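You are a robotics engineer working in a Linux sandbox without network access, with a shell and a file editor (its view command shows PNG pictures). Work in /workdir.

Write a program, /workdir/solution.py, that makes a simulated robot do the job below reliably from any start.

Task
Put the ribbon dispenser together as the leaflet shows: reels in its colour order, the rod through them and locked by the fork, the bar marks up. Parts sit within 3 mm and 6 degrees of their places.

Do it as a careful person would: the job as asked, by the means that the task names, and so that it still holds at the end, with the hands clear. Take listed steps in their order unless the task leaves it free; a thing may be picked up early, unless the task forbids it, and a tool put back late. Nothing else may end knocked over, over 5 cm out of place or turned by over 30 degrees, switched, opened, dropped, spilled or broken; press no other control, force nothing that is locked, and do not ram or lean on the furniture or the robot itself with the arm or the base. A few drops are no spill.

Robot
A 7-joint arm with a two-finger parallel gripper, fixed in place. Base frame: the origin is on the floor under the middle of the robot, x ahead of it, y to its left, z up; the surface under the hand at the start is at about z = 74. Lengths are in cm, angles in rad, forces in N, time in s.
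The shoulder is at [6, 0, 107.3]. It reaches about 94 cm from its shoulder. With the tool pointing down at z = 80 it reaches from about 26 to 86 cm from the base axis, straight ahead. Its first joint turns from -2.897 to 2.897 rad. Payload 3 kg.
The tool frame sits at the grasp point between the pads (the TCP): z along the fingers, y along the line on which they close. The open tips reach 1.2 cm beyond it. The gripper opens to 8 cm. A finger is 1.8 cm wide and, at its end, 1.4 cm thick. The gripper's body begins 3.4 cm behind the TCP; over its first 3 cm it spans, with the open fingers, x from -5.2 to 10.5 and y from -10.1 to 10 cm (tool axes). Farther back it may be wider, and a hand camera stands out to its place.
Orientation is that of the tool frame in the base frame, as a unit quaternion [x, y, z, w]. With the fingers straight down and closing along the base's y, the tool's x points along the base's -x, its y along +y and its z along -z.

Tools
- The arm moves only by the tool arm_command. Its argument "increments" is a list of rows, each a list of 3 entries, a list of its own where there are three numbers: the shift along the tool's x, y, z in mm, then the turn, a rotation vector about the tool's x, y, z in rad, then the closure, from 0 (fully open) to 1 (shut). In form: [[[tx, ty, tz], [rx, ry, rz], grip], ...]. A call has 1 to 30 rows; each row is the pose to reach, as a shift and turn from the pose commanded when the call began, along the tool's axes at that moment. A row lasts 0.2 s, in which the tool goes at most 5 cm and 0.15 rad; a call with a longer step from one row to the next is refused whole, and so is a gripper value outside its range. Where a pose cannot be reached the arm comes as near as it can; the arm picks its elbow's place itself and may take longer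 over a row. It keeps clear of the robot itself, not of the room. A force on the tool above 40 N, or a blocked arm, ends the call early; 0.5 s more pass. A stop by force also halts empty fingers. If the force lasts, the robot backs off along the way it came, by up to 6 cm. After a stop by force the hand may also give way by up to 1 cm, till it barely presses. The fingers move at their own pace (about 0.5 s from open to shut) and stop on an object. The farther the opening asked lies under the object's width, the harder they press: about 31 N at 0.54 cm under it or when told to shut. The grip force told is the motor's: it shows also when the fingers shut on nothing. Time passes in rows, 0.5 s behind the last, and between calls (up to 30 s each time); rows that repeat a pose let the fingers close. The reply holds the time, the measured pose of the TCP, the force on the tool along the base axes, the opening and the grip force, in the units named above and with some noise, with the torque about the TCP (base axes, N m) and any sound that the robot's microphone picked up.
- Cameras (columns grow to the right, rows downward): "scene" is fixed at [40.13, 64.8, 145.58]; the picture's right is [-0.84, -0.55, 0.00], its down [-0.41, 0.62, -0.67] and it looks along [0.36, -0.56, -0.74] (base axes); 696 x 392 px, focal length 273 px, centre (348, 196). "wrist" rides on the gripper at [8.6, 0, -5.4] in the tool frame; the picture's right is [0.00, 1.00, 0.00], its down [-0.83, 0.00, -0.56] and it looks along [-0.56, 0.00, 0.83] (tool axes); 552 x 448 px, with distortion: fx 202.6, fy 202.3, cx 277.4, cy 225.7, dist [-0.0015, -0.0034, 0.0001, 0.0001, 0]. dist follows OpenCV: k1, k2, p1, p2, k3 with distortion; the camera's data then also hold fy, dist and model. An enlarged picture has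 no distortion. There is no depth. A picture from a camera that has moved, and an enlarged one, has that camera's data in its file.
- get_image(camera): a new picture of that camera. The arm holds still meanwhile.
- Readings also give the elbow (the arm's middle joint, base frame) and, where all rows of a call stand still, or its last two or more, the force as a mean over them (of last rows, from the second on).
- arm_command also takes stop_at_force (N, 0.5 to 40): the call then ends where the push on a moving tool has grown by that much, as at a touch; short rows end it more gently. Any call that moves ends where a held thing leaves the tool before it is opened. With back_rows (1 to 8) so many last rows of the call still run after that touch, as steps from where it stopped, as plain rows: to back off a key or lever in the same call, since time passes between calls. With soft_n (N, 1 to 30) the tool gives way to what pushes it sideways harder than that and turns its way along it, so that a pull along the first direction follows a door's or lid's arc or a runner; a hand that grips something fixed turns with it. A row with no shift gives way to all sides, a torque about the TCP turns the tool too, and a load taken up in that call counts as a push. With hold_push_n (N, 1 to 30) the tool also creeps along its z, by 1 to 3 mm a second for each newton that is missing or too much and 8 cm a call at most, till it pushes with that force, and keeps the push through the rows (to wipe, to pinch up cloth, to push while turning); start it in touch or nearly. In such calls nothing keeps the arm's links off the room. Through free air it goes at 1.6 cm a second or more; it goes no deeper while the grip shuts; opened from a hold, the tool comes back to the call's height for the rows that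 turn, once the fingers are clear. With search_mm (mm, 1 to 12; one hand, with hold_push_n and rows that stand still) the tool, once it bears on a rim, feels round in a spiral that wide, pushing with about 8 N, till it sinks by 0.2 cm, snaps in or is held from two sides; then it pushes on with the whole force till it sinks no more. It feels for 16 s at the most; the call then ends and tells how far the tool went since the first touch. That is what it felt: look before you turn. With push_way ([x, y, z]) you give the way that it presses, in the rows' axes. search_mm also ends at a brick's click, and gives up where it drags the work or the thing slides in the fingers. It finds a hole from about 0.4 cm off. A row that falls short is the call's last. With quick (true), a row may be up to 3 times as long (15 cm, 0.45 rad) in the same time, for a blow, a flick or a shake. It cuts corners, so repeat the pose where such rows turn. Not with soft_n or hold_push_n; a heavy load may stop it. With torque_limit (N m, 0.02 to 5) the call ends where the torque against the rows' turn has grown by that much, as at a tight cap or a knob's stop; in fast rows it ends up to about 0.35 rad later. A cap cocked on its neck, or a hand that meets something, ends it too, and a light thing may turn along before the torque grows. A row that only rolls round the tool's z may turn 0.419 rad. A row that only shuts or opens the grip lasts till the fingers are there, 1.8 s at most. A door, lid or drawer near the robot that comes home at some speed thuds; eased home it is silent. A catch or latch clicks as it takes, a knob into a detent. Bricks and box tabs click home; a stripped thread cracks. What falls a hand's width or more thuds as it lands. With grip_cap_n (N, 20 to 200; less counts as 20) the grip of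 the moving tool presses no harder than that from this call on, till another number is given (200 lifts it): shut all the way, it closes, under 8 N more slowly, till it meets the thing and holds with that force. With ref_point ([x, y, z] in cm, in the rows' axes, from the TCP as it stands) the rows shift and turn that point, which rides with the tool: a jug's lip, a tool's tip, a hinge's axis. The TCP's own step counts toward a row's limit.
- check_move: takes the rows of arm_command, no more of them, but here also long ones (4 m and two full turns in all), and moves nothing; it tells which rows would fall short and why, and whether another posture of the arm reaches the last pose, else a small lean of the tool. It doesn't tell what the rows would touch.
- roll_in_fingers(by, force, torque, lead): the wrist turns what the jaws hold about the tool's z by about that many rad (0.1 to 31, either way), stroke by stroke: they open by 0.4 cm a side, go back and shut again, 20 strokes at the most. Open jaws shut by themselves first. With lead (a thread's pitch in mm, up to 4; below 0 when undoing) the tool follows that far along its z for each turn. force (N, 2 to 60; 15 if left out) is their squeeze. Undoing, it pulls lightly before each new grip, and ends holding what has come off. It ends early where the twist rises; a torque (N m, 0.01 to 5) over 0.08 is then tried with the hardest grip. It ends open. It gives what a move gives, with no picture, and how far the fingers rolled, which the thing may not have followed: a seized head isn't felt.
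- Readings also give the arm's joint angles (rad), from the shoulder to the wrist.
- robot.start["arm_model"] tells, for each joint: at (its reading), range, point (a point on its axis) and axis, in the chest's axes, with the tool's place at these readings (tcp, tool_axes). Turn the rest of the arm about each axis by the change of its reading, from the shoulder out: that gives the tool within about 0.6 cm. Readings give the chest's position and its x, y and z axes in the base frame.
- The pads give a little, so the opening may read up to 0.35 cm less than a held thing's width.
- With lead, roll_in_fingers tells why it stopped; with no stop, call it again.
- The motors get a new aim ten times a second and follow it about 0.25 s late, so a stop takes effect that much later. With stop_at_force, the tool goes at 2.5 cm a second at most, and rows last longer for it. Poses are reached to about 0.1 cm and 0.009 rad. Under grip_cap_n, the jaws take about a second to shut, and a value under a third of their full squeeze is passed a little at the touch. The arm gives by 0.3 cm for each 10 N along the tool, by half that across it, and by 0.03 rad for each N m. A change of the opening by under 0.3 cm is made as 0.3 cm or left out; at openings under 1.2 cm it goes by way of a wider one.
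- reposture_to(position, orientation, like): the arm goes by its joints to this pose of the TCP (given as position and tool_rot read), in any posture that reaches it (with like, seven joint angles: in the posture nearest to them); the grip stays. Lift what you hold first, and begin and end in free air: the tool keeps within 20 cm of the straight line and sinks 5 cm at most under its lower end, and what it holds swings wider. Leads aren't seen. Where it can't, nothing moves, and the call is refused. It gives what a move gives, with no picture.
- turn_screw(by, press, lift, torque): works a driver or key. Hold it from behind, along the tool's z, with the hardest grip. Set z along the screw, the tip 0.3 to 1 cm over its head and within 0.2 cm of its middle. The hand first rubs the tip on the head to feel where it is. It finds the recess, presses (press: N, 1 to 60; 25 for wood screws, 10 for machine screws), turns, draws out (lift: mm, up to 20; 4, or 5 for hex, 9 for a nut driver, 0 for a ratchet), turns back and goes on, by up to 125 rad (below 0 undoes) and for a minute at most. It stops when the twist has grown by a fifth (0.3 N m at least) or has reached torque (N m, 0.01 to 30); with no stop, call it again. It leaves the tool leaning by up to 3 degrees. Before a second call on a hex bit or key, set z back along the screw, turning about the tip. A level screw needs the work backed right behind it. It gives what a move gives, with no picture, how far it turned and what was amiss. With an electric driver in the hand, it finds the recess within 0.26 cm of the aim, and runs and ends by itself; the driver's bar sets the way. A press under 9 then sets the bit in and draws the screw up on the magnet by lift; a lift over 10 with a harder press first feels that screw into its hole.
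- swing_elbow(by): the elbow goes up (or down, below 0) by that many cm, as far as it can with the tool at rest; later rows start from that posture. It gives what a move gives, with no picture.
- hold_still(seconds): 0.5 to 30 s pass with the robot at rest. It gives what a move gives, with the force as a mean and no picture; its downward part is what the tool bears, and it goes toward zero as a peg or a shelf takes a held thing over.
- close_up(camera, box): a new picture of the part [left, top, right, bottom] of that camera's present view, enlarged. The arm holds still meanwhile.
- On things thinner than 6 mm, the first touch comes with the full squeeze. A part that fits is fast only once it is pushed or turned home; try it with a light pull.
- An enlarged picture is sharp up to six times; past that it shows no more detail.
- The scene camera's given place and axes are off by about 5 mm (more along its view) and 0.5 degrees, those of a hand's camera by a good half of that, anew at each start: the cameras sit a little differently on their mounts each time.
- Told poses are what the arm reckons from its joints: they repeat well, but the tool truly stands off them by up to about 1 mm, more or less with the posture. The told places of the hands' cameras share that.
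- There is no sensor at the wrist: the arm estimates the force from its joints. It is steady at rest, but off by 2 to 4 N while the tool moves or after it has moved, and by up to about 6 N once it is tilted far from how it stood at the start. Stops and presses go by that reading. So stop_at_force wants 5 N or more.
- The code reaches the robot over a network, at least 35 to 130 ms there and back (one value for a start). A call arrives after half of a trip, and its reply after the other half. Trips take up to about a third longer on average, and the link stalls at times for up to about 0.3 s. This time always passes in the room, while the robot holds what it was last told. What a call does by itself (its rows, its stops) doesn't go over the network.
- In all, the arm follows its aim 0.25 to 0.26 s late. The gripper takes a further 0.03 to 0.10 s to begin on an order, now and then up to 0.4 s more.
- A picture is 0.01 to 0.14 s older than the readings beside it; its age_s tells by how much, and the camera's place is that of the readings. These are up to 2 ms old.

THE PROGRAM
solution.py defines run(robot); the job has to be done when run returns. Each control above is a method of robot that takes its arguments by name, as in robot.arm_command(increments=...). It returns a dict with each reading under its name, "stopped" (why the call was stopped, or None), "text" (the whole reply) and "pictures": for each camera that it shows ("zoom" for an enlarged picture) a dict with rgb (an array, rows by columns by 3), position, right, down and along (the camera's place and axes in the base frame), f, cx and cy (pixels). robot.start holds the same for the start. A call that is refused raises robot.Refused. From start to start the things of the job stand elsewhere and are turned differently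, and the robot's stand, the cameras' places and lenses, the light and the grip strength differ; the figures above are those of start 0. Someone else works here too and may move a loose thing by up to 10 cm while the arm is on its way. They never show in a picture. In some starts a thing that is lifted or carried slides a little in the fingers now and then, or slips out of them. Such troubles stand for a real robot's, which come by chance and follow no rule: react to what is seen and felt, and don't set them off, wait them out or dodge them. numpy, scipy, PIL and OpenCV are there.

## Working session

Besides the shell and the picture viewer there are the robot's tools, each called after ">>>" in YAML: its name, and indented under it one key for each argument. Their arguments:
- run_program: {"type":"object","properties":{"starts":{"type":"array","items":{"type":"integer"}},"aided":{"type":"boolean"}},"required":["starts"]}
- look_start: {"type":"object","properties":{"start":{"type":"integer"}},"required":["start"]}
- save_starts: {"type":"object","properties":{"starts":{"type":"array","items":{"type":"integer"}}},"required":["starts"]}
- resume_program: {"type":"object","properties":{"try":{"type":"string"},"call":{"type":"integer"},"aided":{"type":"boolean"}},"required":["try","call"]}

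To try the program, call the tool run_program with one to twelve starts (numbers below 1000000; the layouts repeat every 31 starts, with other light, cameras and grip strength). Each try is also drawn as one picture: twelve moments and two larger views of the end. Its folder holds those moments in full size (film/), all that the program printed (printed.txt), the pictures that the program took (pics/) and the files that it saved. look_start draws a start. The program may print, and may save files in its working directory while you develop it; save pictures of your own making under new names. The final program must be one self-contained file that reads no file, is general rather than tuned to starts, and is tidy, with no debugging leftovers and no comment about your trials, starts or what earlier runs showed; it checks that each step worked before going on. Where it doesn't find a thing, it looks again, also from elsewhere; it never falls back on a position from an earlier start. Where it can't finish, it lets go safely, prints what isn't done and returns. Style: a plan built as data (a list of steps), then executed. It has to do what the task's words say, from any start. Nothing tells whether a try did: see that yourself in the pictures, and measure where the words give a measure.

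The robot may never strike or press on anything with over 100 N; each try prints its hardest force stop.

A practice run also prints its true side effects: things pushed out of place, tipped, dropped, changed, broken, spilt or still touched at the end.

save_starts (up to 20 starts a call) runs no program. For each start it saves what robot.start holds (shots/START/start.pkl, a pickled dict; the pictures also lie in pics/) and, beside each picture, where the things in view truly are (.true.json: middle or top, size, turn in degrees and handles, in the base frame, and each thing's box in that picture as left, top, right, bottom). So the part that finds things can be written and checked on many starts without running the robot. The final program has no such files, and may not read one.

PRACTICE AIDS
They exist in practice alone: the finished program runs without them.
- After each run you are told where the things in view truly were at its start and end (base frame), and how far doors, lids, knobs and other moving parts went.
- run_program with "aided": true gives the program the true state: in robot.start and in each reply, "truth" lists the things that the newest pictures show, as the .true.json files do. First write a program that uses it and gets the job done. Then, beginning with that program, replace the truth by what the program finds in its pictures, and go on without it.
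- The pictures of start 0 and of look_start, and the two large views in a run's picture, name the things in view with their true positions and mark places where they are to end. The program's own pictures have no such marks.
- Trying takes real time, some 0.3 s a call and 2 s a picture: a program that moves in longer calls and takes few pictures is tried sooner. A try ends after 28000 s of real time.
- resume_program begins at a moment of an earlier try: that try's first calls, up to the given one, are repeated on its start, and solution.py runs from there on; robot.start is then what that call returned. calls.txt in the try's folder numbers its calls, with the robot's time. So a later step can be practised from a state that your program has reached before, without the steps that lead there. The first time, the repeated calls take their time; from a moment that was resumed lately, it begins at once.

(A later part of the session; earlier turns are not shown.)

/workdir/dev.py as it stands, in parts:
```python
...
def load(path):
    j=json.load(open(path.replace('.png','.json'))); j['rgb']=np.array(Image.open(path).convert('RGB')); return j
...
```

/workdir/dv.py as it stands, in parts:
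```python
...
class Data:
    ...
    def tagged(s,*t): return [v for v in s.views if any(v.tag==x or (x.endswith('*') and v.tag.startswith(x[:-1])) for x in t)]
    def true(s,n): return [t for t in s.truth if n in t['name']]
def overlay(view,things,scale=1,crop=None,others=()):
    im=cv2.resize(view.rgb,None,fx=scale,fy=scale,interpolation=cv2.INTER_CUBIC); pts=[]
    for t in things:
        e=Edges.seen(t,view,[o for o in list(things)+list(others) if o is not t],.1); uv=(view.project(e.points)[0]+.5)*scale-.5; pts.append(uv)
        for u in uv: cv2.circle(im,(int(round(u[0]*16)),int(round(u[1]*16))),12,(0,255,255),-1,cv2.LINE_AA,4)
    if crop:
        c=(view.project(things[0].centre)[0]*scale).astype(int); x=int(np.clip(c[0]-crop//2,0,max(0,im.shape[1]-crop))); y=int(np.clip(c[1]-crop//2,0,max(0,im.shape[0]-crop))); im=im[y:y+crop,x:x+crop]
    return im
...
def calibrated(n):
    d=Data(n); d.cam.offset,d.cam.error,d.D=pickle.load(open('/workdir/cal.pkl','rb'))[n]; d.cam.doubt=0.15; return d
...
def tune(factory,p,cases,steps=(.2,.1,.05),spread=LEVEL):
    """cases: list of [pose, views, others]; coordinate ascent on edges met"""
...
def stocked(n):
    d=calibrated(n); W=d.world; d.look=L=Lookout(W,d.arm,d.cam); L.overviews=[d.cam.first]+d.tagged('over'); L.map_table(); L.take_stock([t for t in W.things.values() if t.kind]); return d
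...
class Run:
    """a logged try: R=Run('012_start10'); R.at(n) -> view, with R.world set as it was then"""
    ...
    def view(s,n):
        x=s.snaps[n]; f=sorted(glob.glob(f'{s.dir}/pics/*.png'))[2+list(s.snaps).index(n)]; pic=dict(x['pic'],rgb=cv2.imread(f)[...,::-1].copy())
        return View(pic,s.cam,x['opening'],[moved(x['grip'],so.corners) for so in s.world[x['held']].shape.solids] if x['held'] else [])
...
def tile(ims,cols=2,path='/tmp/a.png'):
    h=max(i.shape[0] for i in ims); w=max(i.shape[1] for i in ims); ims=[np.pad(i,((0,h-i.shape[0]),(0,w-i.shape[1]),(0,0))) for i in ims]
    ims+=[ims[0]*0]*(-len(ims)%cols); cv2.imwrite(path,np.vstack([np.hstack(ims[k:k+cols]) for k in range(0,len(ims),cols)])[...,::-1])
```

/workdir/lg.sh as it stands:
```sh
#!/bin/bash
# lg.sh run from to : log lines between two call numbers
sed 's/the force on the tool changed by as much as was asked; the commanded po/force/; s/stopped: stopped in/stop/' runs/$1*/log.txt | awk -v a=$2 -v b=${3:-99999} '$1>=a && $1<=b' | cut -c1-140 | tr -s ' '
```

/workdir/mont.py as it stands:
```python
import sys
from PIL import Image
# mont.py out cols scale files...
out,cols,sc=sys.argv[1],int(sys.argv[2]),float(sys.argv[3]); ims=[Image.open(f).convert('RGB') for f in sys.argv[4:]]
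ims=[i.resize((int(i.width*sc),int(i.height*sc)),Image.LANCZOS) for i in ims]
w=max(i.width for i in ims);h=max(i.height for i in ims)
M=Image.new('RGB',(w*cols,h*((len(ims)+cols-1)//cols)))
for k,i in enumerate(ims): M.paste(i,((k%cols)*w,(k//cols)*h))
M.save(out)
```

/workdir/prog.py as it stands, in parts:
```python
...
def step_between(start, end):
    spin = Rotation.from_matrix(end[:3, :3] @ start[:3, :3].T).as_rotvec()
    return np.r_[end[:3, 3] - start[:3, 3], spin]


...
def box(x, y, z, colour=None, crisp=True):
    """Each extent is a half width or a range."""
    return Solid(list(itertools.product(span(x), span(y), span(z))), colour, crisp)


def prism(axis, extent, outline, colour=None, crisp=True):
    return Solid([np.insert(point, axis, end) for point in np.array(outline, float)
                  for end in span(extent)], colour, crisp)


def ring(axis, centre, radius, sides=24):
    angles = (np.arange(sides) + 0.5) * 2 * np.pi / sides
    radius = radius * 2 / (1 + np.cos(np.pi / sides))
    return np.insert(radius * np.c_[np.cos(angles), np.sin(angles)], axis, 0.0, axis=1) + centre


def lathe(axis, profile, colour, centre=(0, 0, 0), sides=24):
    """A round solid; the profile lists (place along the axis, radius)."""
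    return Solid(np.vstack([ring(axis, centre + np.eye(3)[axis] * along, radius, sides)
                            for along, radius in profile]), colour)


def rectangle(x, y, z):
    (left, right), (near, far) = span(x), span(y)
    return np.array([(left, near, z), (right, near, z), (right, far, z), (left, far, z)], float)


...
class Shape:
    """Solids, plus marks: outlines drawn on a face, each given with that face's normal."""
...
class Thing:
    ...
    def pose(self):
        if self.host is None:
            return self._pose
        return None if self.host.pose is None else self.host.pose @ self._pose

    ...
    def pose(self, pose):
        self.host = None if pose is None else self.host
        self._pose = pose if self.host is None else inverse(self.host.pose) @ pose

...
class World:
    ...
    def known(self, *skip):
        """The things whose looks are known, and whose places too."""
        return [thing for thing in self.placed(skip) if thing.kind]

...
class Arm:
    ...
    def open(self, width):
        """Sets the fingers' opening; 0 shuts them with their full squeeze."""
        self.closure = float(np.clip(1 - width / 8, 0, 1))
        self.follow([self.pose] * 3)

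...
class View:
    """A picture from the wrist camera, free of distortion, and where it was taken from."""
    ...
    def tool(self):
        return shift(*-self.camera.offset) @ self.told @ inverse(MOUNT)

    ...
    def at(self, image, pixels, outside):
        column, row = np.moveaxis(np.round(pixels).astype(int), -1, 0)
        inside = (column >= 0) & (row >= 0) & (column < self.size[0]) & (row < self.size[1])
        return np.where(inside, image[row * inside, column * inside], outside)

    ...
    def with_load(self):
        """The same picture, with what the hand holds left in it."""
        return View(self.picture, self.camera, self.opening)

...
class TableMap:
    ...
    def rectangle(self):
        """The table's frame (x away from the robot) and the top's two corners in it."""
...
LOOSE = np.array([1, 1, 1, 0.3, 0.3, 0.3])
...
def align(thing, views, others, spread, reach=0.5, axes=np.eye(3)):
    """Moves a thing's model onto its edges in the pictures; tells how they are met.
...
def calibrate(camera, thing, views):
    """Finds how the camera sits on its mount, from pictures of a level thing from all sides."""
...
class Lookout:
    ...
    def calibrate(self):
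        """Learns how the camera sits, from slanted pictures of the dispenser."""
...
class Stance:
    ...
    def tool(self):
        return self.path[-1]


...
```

```bash
cd /workdir && cat > m4.py <<'E'
"""joint fit of the dispenser's measures and each start's camera"""
from dv import *
def disp(x0=-10.9,x1=9.5,y0=-6.8,y1=4.6,pt=1.4,wi=8.3,thin=9.3,thick=-10.3,wy=4.0,wt=6.4,ri=3.45,ro=4.0,rt=3.2,pitch=3.4,sh=.25,cw=.2,cz=2.8,bt=3.1,ry=2.9,v0=.78,v1=2.4,ct=2.5,
         px=7.0,py=-5.6,pr=.27,pz=2.1,ptop=2.45,ptr=.12,ah=4.04,h1=.75,h2=.53,h3=.85,h4=.53,f0=-9.6,f1=-9.05,fy=1.25):
    solids=[box((x0,x1),(y0,y1),(0,pt),"walnut",crisp=False)]
    solids+=[box(w,wy,(pt,wt),"walnut") for w in((wi,thin),(thick,-wi))]
    for side in(-1,1):
        solids.append(box(wi,(ri*side,ro*side),(pt,rt),"walnut"))
        solids.append(lathe(2,[(pt,pr),(pz,pr),(ptop,ptr)],"yellow",(px*side,py,0),12))
        cradle=np.array([(v0,pt),(v1,ct),(ry,ct),(ry,pt)])
        for k in range(-2,3):
            left,right=max(k*pitch-pitch/2+sh,-wi) if k>-2 else -wi,k*pitch+pitch/2-sh if k<2 else wi
            rib=[(left,pt),(left,cz),(left+cw*(k>-2),bt),(right-cw*(k<2),bt),(right,cz),(right,pt)]
            solids.append(prism(0,(left,right),cradle*(side,1),"walnut"))
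            solids.append(prism(1,(ry*side,ri*side),rib,"walnut"))
    holes=[(thin,h1,X),(wi,h2,-X),(-wi,h3,X),(thick,h4,-X)]
    marks=[(ring(0,(x,0,ah),r,16),w) for x,r,w in holes]
    return Shape(solids,marks+[(rectangle((f0,f1),fy,wt),Z)],0.4)
def cases(starts):
    out=[]
    for n in starts:
        d=calibrated(n); out.append([d.D,d.tagged('disp_zoom'),[],d.cam])
    return out
if __name__=='__main__':
    import inspect
    p={k:v.default for k,v in inspect.signature(disp).parameters.items()}
    C=cases([0,3,6,7,10,12])
    for st in(.1,.05,.03):
        for c in C:
            T=Thing('',disp(**p),c[0]); m=calibrate(c[3],T,c[1]); c[0]=T.pose; print('%.2f z%.2f'%(m.share,T.pose[2,3]),end=' ')
        print()
        p=tune(disp,p,C,(st,))
    pickle.dump((p,[(c[0],c[3].error) for c in C]),open('/tmp/disp.pkl','wb'))
E
time python3 m4.py
```

```text
0.58 z73.99 0.67 z74.02 0.64 z74.00 0.64 z74.00 0.60 z74.03 0.62 z73.99 
3701 {'x0': -10.8, 'x1': 9.5, 'y0': -6.7, 'y1': 4.6, 'pt': 1.4, 'wi': 8.3, 'thin': 9.3, 'thick': -10.4, 'wy': 4.0, 'wt': 6.4, 'ri': 3.45, 'ro': 4.0, 'rt': 3.1, 'pitch': 3.4, 'sh': 0.25, 'cw': 0.2, 'cz': 2.9, 'bt': 3.1, 'ry': 2.9, 'v0': 0.78, 'v1': 2.3, 'ct': 2.5, 'px': 7.0, 'py': -5.6, 'pr': 0.27, 'pz': 2.3, 'ptop': 2.45, 'ptr': 0.12, 'ah': 4.04, 'h1': 0.75, 'h2': 0.53, 'h3': 0.85, 'h4': 0.53, 'f0': -9.7, 'f1': -9.15, 'fy': 1.25}
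0.57 z73.99 0.67 z74.03 0.63 z74.00 0.64 z74.01 0.61 z74.05 0.63 z73.98 
3559 {'x0': -10.75, 'x1': 9.5, 'y0': -6.7, 'y1': 4.6, 'pt': 1.35, 'wi': 8.3, 'thin': 9.3, 'thick': -10.4, 'wy': 4.0, 'wt': 6.4, 'ri': 3.45, 'ro': 4.0, 'rt': 3.1, 'pitch': 3.4, 'sh': 0.25, 'cw': 0.2, 'cz': 2.85, 'bt': 3.1, 'ry': 2.9, 'v0': 0.78, 'v1': 2.35, 'ct': 2.5, 'px': 7.0, 'py': -5.6, 'pr': 0.27, 'pz': 2.3, 'ptop': 2.4, 'ptr': 0.17, 'ah': 4.04, 'h1': 0.75, 'h2': 0.48, 'h3': 0.85, 'h4': 0.53, 'f0': -9.65, 'f1': -9.15, 'fy': 1.25}
0.60 z73.98 0.70 z74.03 0.66 z74.00 0.67 z74.01 0.63 z74.07 0.65 z73.97 
3593 {'x0': -10.72, 'x1': 9.5, 'y0': -6.73, 'y1': 4.6, 'pt': 1.38, 'wi': 8.3, 'thin': 9.3, 'thick': -10.37, 'wy': 4.0, 'wt': 6.4, 'ri': 3.42, 'ro': 4.0, 'rt': 3.13, 'pitch': 3.4, 'sh': 0.25, 'cw': 0.2, 'cz': 2.85, 'bt': 3.13, 'ry': 2.9, 'v0': 0.81, 'v1': 2.35, 'ct': 2.47, 'px': 7.0, 'py': -5.6, 'pr': 0.27, 'pz': 2.3, 'ptop': 2.4, 'ptr': 0.17, 'ah': 4.01, 'h1': 0.75, 'h2': 0.51, 'h3': 0.85, 'h4': 0.53, 'f0': -9.65, 'f1': -9.15, 'fy': 1.25}
real	1m23.172s
user	2m41.720s
sys	0m0.917s
```

```bash
cd /workdir && cat > /tmp/v1.py <<'E'
import sys; sys.path.insert(0,'/workdir')
from m4 import *
p,_=pickle.load(open('/tmp/disp.pkl','rb'))
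R=Run('013'); R.at(36); D=R.world['dispenser']; D.shape=disp(**p)
V=[R.view(n) for n in(12,14,16,18)]; e0=R.cam.error; print(calibrate(R.cam,D,V).share,step_between(e0,R.cam.error),D.pose[:3,3])
ims=[]
for n in (14,36):
    v=R.view(n); v.rgb=cv2.convertScaleAbs(v.rgb,alpha=1.7)
    ims.append(overlay(v,[D],2.4)[150:950])
tile(ims,1)
E
python3 /tmp/v1.py
```

```text
0.6474983859057437 [ 0.027 -0.013 -0.059  0.    -0.001 -0.001] [38.872 44.751 73.971]
```

View /tmp/a.png

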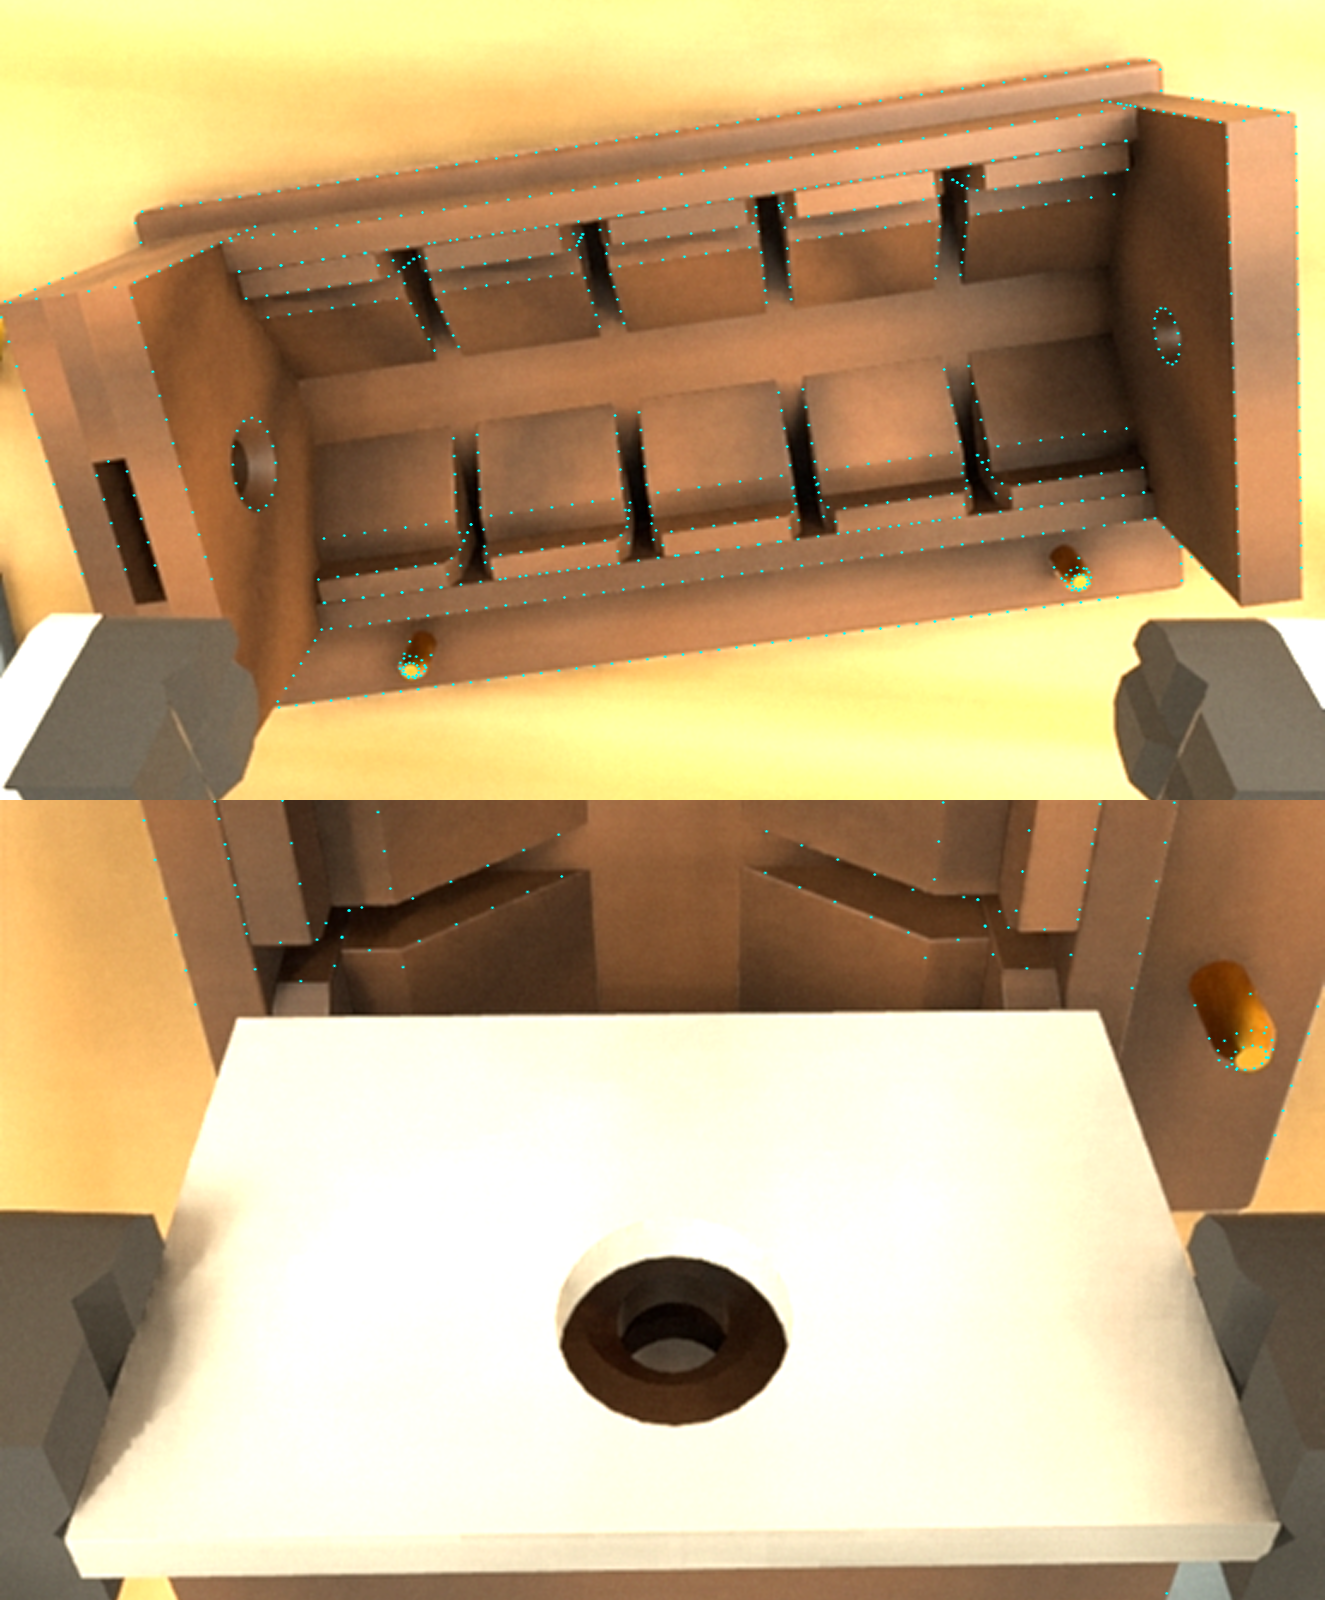

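```bash
cd /workdir && ./lg.sh 013 360 445 | head -60; cat > /tmp/v1.py <<'E'
import sys; sys.path.insert(0,'/workdir')
from dv import *
R=Run('013'); ims=[]
for n in (373,385,394,416):
    v=R.at(n); T=R.world['rod']
    if R.world.held: T.pose=v.tool@R.world.grip; v=v.with_load()
    ims.append(overlay(v,[T],1.3))
tile(ims,2)
E
python3 /tmp/v1.py
```

```text
 360 618 misses [-0.02 0.01 0.19] [-0.01 -0.01 -0.02]
 362 621 INSTALL blue reel
 366 626 find blue reel [33.44 48.25 78.08] err[ 0.14 -0.05 0.08]
 366 626 misses [0.06 0.14 3.17] [-0.14 -0. 0.06]
 366 626 INSTALL rod
 370 632 find rod [66.34 30.14 76.62] err[ 0.04 0.04 -0.18]
 370 632 misses [-31.44 2.9 174.68] [-31.44 -2.54 -1.4 ]
 370 632 take w0.88 c0.0 -1/-0 r0.58
 373 637 confirm [66.32 30.11 76.68] err[ 0.02 0.01 -0.12] q0.52(e0.76)
 377 645 !! _take the rod has slipped out of the fingers
 377 645 INSTALL rod
 378 645 stop row 1: the held thing left the tool; the commanded pose is now the measured one [72.02, 25.53, 81.49] [-0.8, 0.6, 0.0]
 378 645 !! find the arm was stopped on its way: stopped in row 1: the held thing left the tool; the commanded pose is now the measured on
 378 645 INSTALL rod
 382 650 find rod [66.25 29.53 76.15] err[ 0.05 0.03 -0.25]
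 382 650 misses [-31.69 2.73 173.67] [-31.69 -1.98 -1.88]
 382 650 take w0.88 c0.0 6/0 r0.50
 385 656 confirm [66.14 29.53 76.24] err[-0.06 0.03 -0.16] q0.46(e0.81)
 389 665 took 0.78
 389 665 insert -0/-0 r0.46
 394 672 grip [ 0.08 -0.05 0.2 ] [ 0. -1.7 -0.2] q0.40(e0.59) [ 0.2 -0.03 -0.36]
 398 678 find dispenser [40.1 45.31 77.18] err[ 0.1 -0.09 -0.02]
 398 678 !! check_dispenser the dispenser is no longer where it was
 398 678 INSTALL rod
 398 678 insert -2/0 r0.44
 400 684 grip [ 0.09 -0. 0.11] [ 0. -0.6 0.1] q0.40(e0.59) [ 0.21 -0.06 -0.41]
 404 689 find dispenser [40.06 45.31 77.19] err[ 0.06 -0.09 -0.01]
 404 689 !! check_dispenser the dispenser is no longer where it was
 404 689 INSTALL rod
 404 689 set down -0/0 r0.24 [ 6.41 52.13 75.42]
 407 700 stop row 13: force [6.38, 52.21, 75.4] [-1.4, 1.5, 3.1]
 409 703 INSTALL rod
 413 708 find rod [13.77 52.19 74.43] err[ 0.07 0.09 -0.47]
 413 708 take w0.88 c0.4 3/0 r0.49
 416 715 confirm [13.79 52.1 74.65] err[ 0.09 0. -0.25] q0.23(e0.75)
 420 723 took 0.79
 420 723 set down 2/0 r0.46 [10.3 58.54 75.97]
 422 729 stop row 14: force [10.32, 58.6, 75.76] [-0.8, 0.0, 2.4]
 424 732 INSTALL rod
 428 737 find rod [14. 52.14 74.59] err[-0. -0.06 -0.31]
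 428 737 take w0.88 c0.4 2/0 r0.27
 431 742 confirm [13.98 52.15 74.63] err[-0.02 -0.05 -0.27] q0.31(e0.89)
 435 751 took 0.76
 435 751 set down 2/0 r0.46 [13.98 59.53 75.72]
 437 756 stop row 14: force [13.99, 59.56, 75.51] [-0.6, 0.5, 2.0]
 439 759 INSTALL rod
 443 764 not located rod
```

View /tmp/a.png

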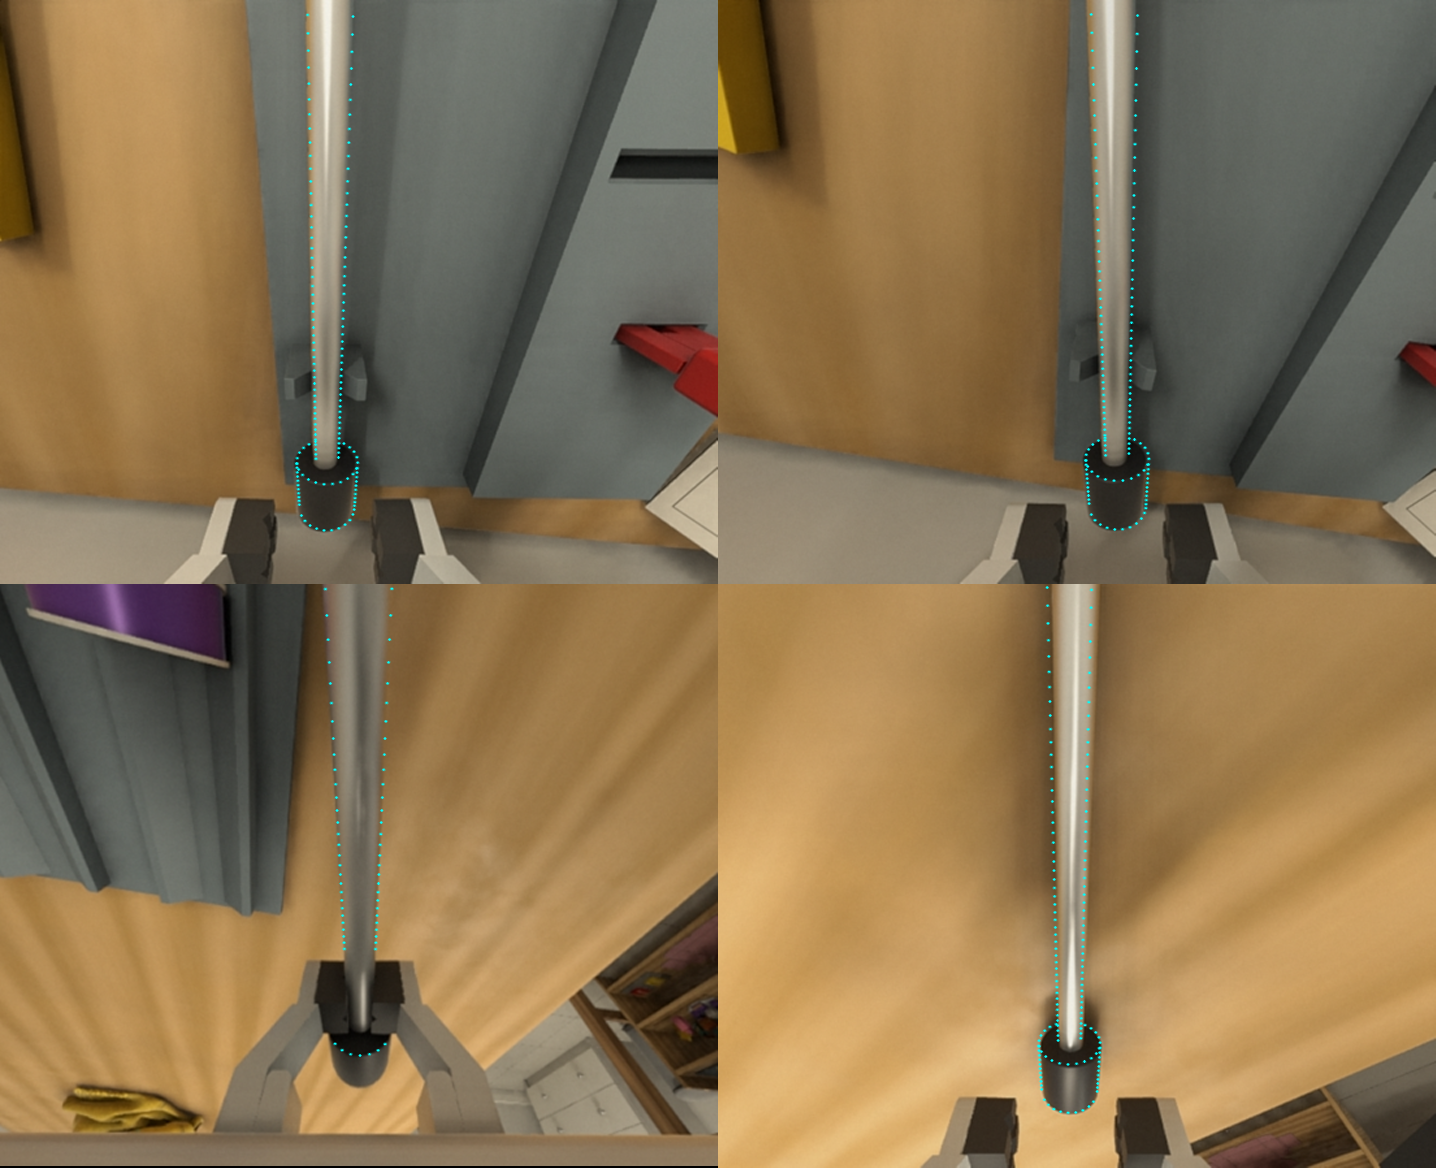

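```bash
cd /workdir && ls runs/ && ls runs/005*/pics | grep png | tr '\n' ' ' && cat runs/005*/pics/$(ls runs/005*/pics | grep json | grep zoom | head -1) && cat runs/005*/printed.txt | head -30
```

```text
002_start0
003_start0
004_start0
005_start0
006_start0
007_start0
008_start0
009_start0
010_start0
011_start1
011_start10
011_start11
011_start12
011_start13
011_start14
011_start19
011_start3
011_start4
011_start6
011_start7
012_start10
013_start10
000_scene.png 000_wrist.png 003_zoom.png 004_zoom.png 005_zoom.png 008_zoom.png 009_zoom.png 010_zoom.png 014_zoom.png 015_zoom.png 016_zoom.png 018_zoom.png 019_zoom.png 020_zoom.png 021_zoom.png 024_zoom.png 025_zoom.png 026_zoom.png 027_zoom.png 031_zoom.png 032_zoom.png 033_zoom.png 035_zoom.png 036_zoom.png 037_zoom.png 041_zoom.png 042_zoom.png 045_zoom.png 046_zoom.png 047_zoom.png {"position": [66.05, -22.33, 99.07], "right": [-0.0017, 0.9999, -0.0112], "down": [0.8889, 0.0067, 0.4582], "along": [0.4582, -0.0092, -0.8889], "f": 1566.9, "cx": 635.2, "cy": 439.3, "age_s": 0.032}stopped stopped in row 9: the force on the tool passed its limit at 52 N (the readings are from after the stop); the commanded pose is now the measured one
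stopped stopped in row 3: the force on the tool passed its limit at 50 N (the readings are from after the stop); the commanded pose is now the measured one
stopped stopped in row 15: the arm was blocked; the commanded pose is now the measured one
time_s: 33.3
position: [56.63, 29.08, 110.07]
tool_rot: [-0.209, 0.915, 0.336, -0.078]
ft_force: [-1.0, 2.2, -1.3]
mean force: [-0.7, 2.08, -1.85]
ft_torque: [-0.05, -0.13, -0.05]
grip_width: 8.0
grip_force: 0.1
joint angles: [1.491, 0.496, -1.398, 1.845, 1.115, 1.63, -0.593]
elbow: [15.4, 15.6, 134.41]
joints allow a turn about the tool's z of: [2.618, -3.142]
chest position: [-0.01, 0.01, 107.3]
chest axes: [[1.0, 0.0, 0.0], [0.0, 1.0, 0.0], [0.0, 0.0, 1.0]]
stops so far: 3, the hardest at 52 N
time_s: 36.9
position: [56.61, 29.05, 110.07]
tool_rot: [0.797, -0.496, -0.293, -0.182]
ft_force: [0.3, 2.9, -3.3]
mean force: [0.57, 2.32, -3.45]
ft_torque: [0.16, 0.12, 0.25]
grip_width: 8.0
grip_force: 0.1
joint angles: [1.405, 0.354, -1.236, 1.855, 0.998, 1.524, -2.119]
elbow: [15.9, 11.99, 136.01]
joints allow a turn about the tool's z of: [4.189, -1.571]
chest position: [-0.01, 0.01, 107.3]
chest axes: [[1.0, 0.0, 0.0], [0.0, 1.0, 0.0], [0.0, 0.0, 1.0]]
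```

```bash
cd /workdir && python3 mont.py /tmp/a.png 6 0.28 runs/005*/pics/*zoom.png
```

```text
(no output)
```

View /tmp/a.png

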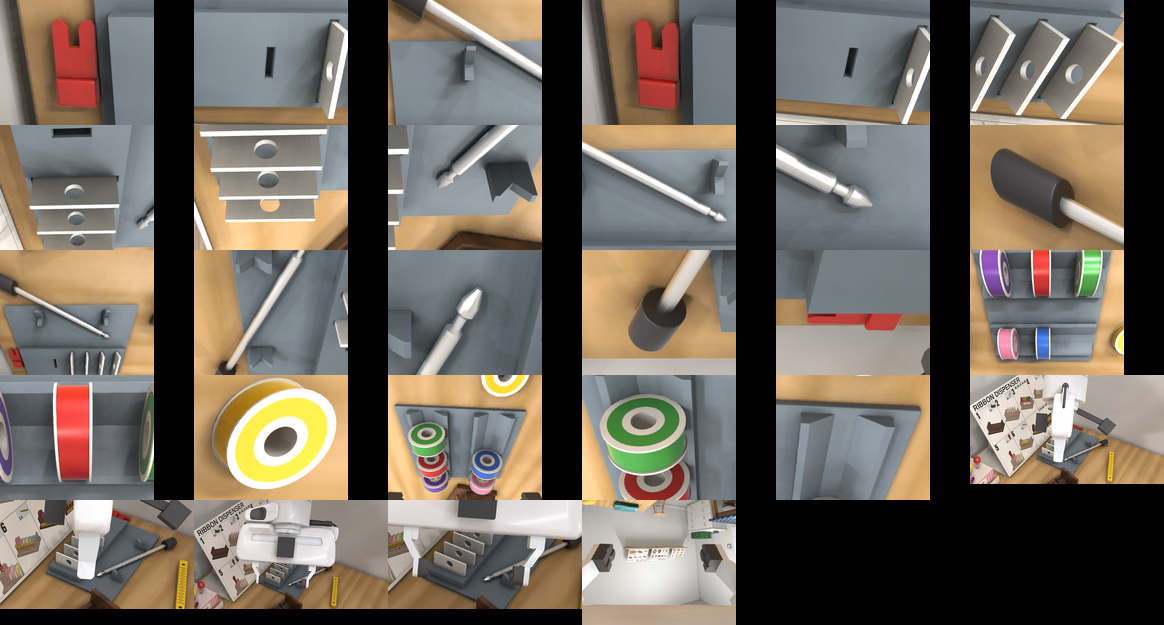

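```bash
cd /workdir && cat > m5.py <<'E'
from dv import *
import json,inspect
d=stocked(0); W=d.world
def V(n,run='005'):
    f=glob.glob(f'/workdir/runs/{run}*/pics/{n:03d}_*.png')[0]; pic=json.load(open(f[:-3]+'json')); pic['rgb']=cv2.imread(f)[...,::-1].copy(); return View(pic,d.cam,8.0)
def defaults(f): return {k:v.default for k,v in inspect.signature(f).parameters.items()}
def rod(r=.41,tip=-11.65,tr=.08,c=-10.8,h=-10.5,n0=-10.3,n1=-9.55,s=-9.5,nr=.22,k0=8.9,k1=11.7,kr=1.18):
    pr=[[(tip,tr),(c,r),(h,r),(n0,nr)],[(n0,nr),(n1,nr)],[(n1,nr),(s,r),(k0,r)]]
    return Shape([lathe(0,p,"pale",sides=16) for p in pr]+[lathe(0,[(k0,kr),(k1,kr)],"black")],grain=.1)
def reel(r=2.5,w=.96,fr=2.6,fw=1.1,bore=.75,hub=1.2,label=2.25):
    solids=[lathe(0,[(-w,r),(w,r)],'red',sides=48)]+[lathe(0,[(w*s,fr),(fw*s,fr)],"pale",sides=48) for s in(-1,1)]
    return Shape(solids,[(ring(0,fw*s*X,q,48),s*X) for s in(-1,1) for q in(bore,hub,label)],.35)
def fork(hx=.65,hy=1.2,h0=.8,h1=2.6,t=.21,by=1.2,g=.3,gz=-1.05,z1=-2.35,y1=1.0,tip=-2.6,y2=.65,z2=-2.1):
    prong=np.array([(by,gz),(by,z1),(y1,tip),(y2,tip),(g,z2),(g,gz)])
    return Shape([box(hx,hy,(h0,h1),"red"),box(t,by,(gz,h0),"red")]+[prism(0,t,prong*(s,1),"red") for s in(-1,1)],grain=.1)
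if __name__=='__main__':
    T=W['rod']; print(T.centre,d.true('rod')); T.shape=rod(); views=[V(n) for n in(5,16,18,19,20,21,24,25,26)]
    for k in range(3): print(align(T,views,[W['board']],LOOSE,.8).share)
    C=[[T.pose,views,[W['board']]]]; p=tune(rod,defaults(rod),C,(.1,.05,.02),LOOSE); T.shape=rod(**p); T.pose=C[0][0]; print(T.centre)
    tile([overlay(V(n),[T],1) for n in(19,20,25,26)])
E
python3 m5.py
```

```text
[ 64.414 -15.436  74.778] [{'name': 'reel rod', 'centre': [64.2, -15.4, 75.1], 'size': [23.4, 2.4, 2.4], 'yaw': -116.0, 'tilt': 0, 'foot_top_z': [73.8, 76.4]}]
0.5650830727458677
0.5638460895586077
0.5637545598145396
146 {'r': 0.41, 'tip': -11.75, 'tr': 0.08, 'c': -10.6, 'h': -10.5, 'n0': -10.3, 'n1': -9.45, 's': -9.5, 'nr': 0.22, 'k0': 8.8, 'k1': 11.6, 'kr': 1.18}
127 {'r': 0.41, 'tip': -11.75, 'tr': 0.08, 'c': -10.6, 'h': -10.5, 'n0': -10.3, 'n1': -9.45, 's': -9.5, 'nr': 0.22, 'k0': 8.75, 'k1': 11.6, 'kr': 1.18}
119 {'r': 0.41, 'tip': -11.73, 'tr': 0.1, 'c': -10.62, 'h': -10.5, 'n0': -10.3, 'n1': -9.45, 's': -9.52, 'nr': 0.22, 'k0': 8.75, 'k1': 11.58, 'kr': 1.16}
[ 64.27  -15.39   75.082]
```

View /tmp/a.png

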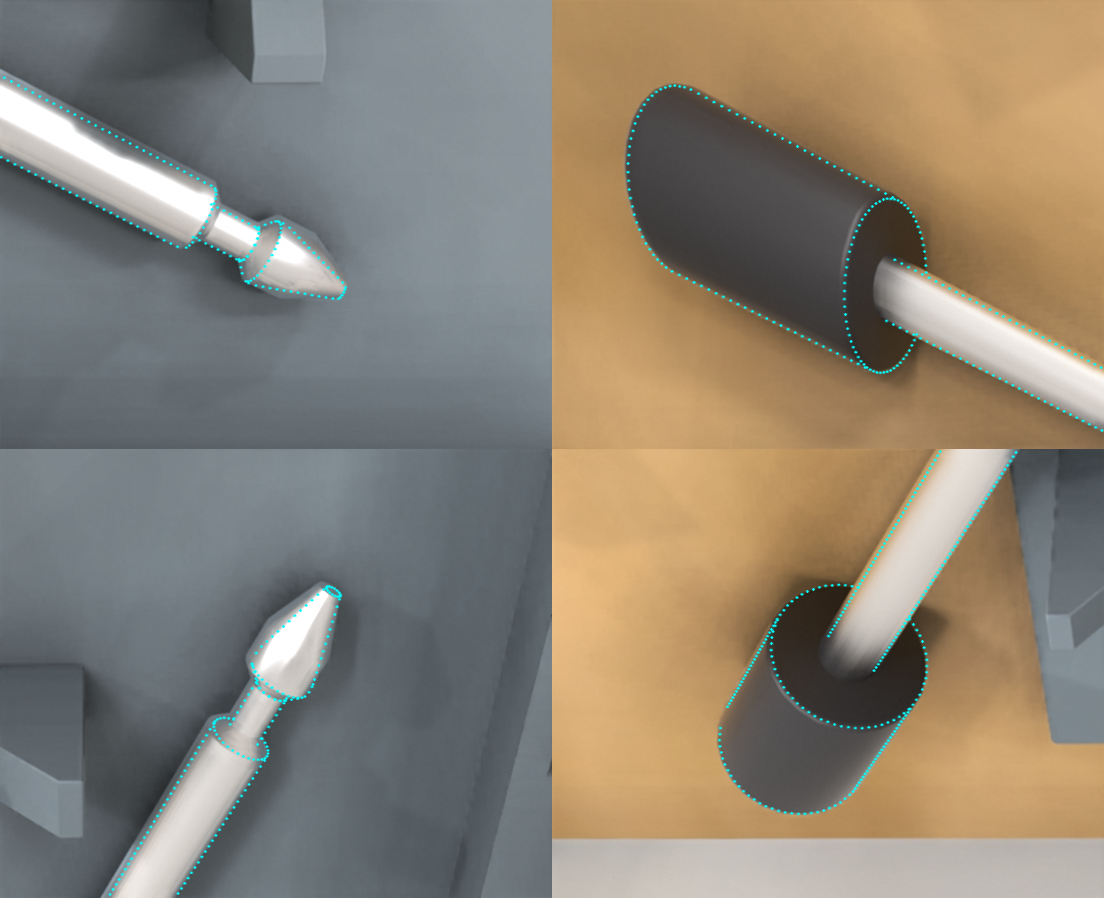

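```bash
cd /workdir && cat > /tmp/v2.py <<'E'
import sys; sys.path.insert(0,'/workdir')
from m5 import *
C=[]
for name,ns in(('red',(31,32,35)),('yellow',(33,35)),('green',(31,35,36))):
    T=W[name+' reel']; T.shape=reel(); views=[V(n) for n in ns]; o=W.known(T)
    for k in range(2): s=align(T,views,o,LOOSE,.6).share
    print(name,s,T.centre); C.append([T.pose,views,o])
R=Run('013')
for n in(151,176,201,223,247,268):
    v=R.at(n); T=min((t for t in R.world.known() if 'reel' in t.name),key=lambda t:np.linalg.norm(t.centre-v.tool[:3,3])); ks=list(R.snaps); i=ks.index(n)
    o=[Thing('',t.shape,t.pose) for t in R.world.known(T)]
    C.append([T.pose,[v,R.view(ks[i-1]),R.view(ks[i-2])],o])
p=tune(reel,defaults(reel),C,(.1,.05,.02),LOOSE*.3); sh=reel(**p)
print([c[0][:3,3].round(2) for c in C])
ims=[overlay(v,[Thing('',sh,c[0])],1) for c,v in((C[0],V(32)),(C[1],V(33)),(C[2],V(36)),(C[3],C[3][1][0]))]
T=W['fork']; T.shape=fork(); views=[V(3),V(8)]+d.tagged('locking fork'); o=W.known(T)
for k in range(2): print(align(T,views,o,LOOSE,.6).share)
C=[[T.pose,views,o]]; p=tune(fork,defaults(fork),C,(.1,.05,.02),LOOSE*.3); T.shape=fork(**p); T.pose=C[0][0]; print(T.centre,d.true('fork'))
tile(ims+[overlay(v,[T],1) for v in views[:2]],3)
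E
python3 /tmp/v2.py
```

```text
red 0.5646459741907646 [57.238 39.516 77.112]
yellow 0.4664014388692828 [66.705 54.672 75.161]
green 0.5176145285542411 [57.23  45.276 77.23 ]
846 {'r': 2.6, 'w': 0.96, 'fr': 2.6, 'fw': 1.1, 'bore': 0.75, 'hub': 1.3, 'label': 2.15}
847 {'r': 2.6, 'w': 0.91, 'fr': 2.6, 'fw': 1.1, 'bore': 0.8, 'hub': 1.3, 'label': 2.2}
887 {'r': 2.6, 'w': 0.93, 'fr': 2.6, 'fw': 1.1, 'bore': 0.78, 'hub': 1.3, 'label': 2.2}
[array([57.24, 39.51, 77.22]), array([66.7 , 54.66, 75.17]), array([57.23, 45.29, 77.23]), array([23.1 , 64.83, 77.16]), array([34.01, 67.56, 77.13]), array([19.13, 81.99, 75.07]), array([11.08, 52.86, 76.55]), array([19.01, 68.96, 77.14]), array([36.01, 46.59, 77.96])]
0.5102203040772179
0.5115589166830905
56 {'hx': 0.65, 'hy': 1.2, 'h0': 0.8, 'h1': 2.6, 't': 0.21, 'by': 1.2, 'g': 0.3, 'gz': -1.05, 'z1': -2.35, 'y1': 1.0, 'tip': -2.6, 'y2': 0.55, 'z2': -2.2}
50 {'hx': 0.65, 'hy': 1.15, 'h0': 0.8, 'h1': 2.6, 't': 0.21, 'by': 1.2, 'g': 0.3, 'gz': -1.05, 'z1': -2.35, 'y1': 0.95, 'tip': -2.6, 'y2': 0.55, 'z2': -2.2}
49 {'hx': 0.65, 'hy': 1.15, 'h0': 0.8, 'h1': 2.6, 't': 0.19, 'by': 1.2, 'g': 0.3, 'gz': -1.03, 'z1': -2.29, 'y1': 1.01, 'tip': -2.58, 'y2': 0.55, 'z2': -2.18}
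[ 74.841 -28.212  74.65 ] [{'name': 'locking fork', 'centre': [74.8, -28.3, 74.6], 'size': [1.3, 2.4, 5.2], 'yaw': -2.0, 'tilt': 90, 'foot_top_z': [74.0, 75.3]}]
```

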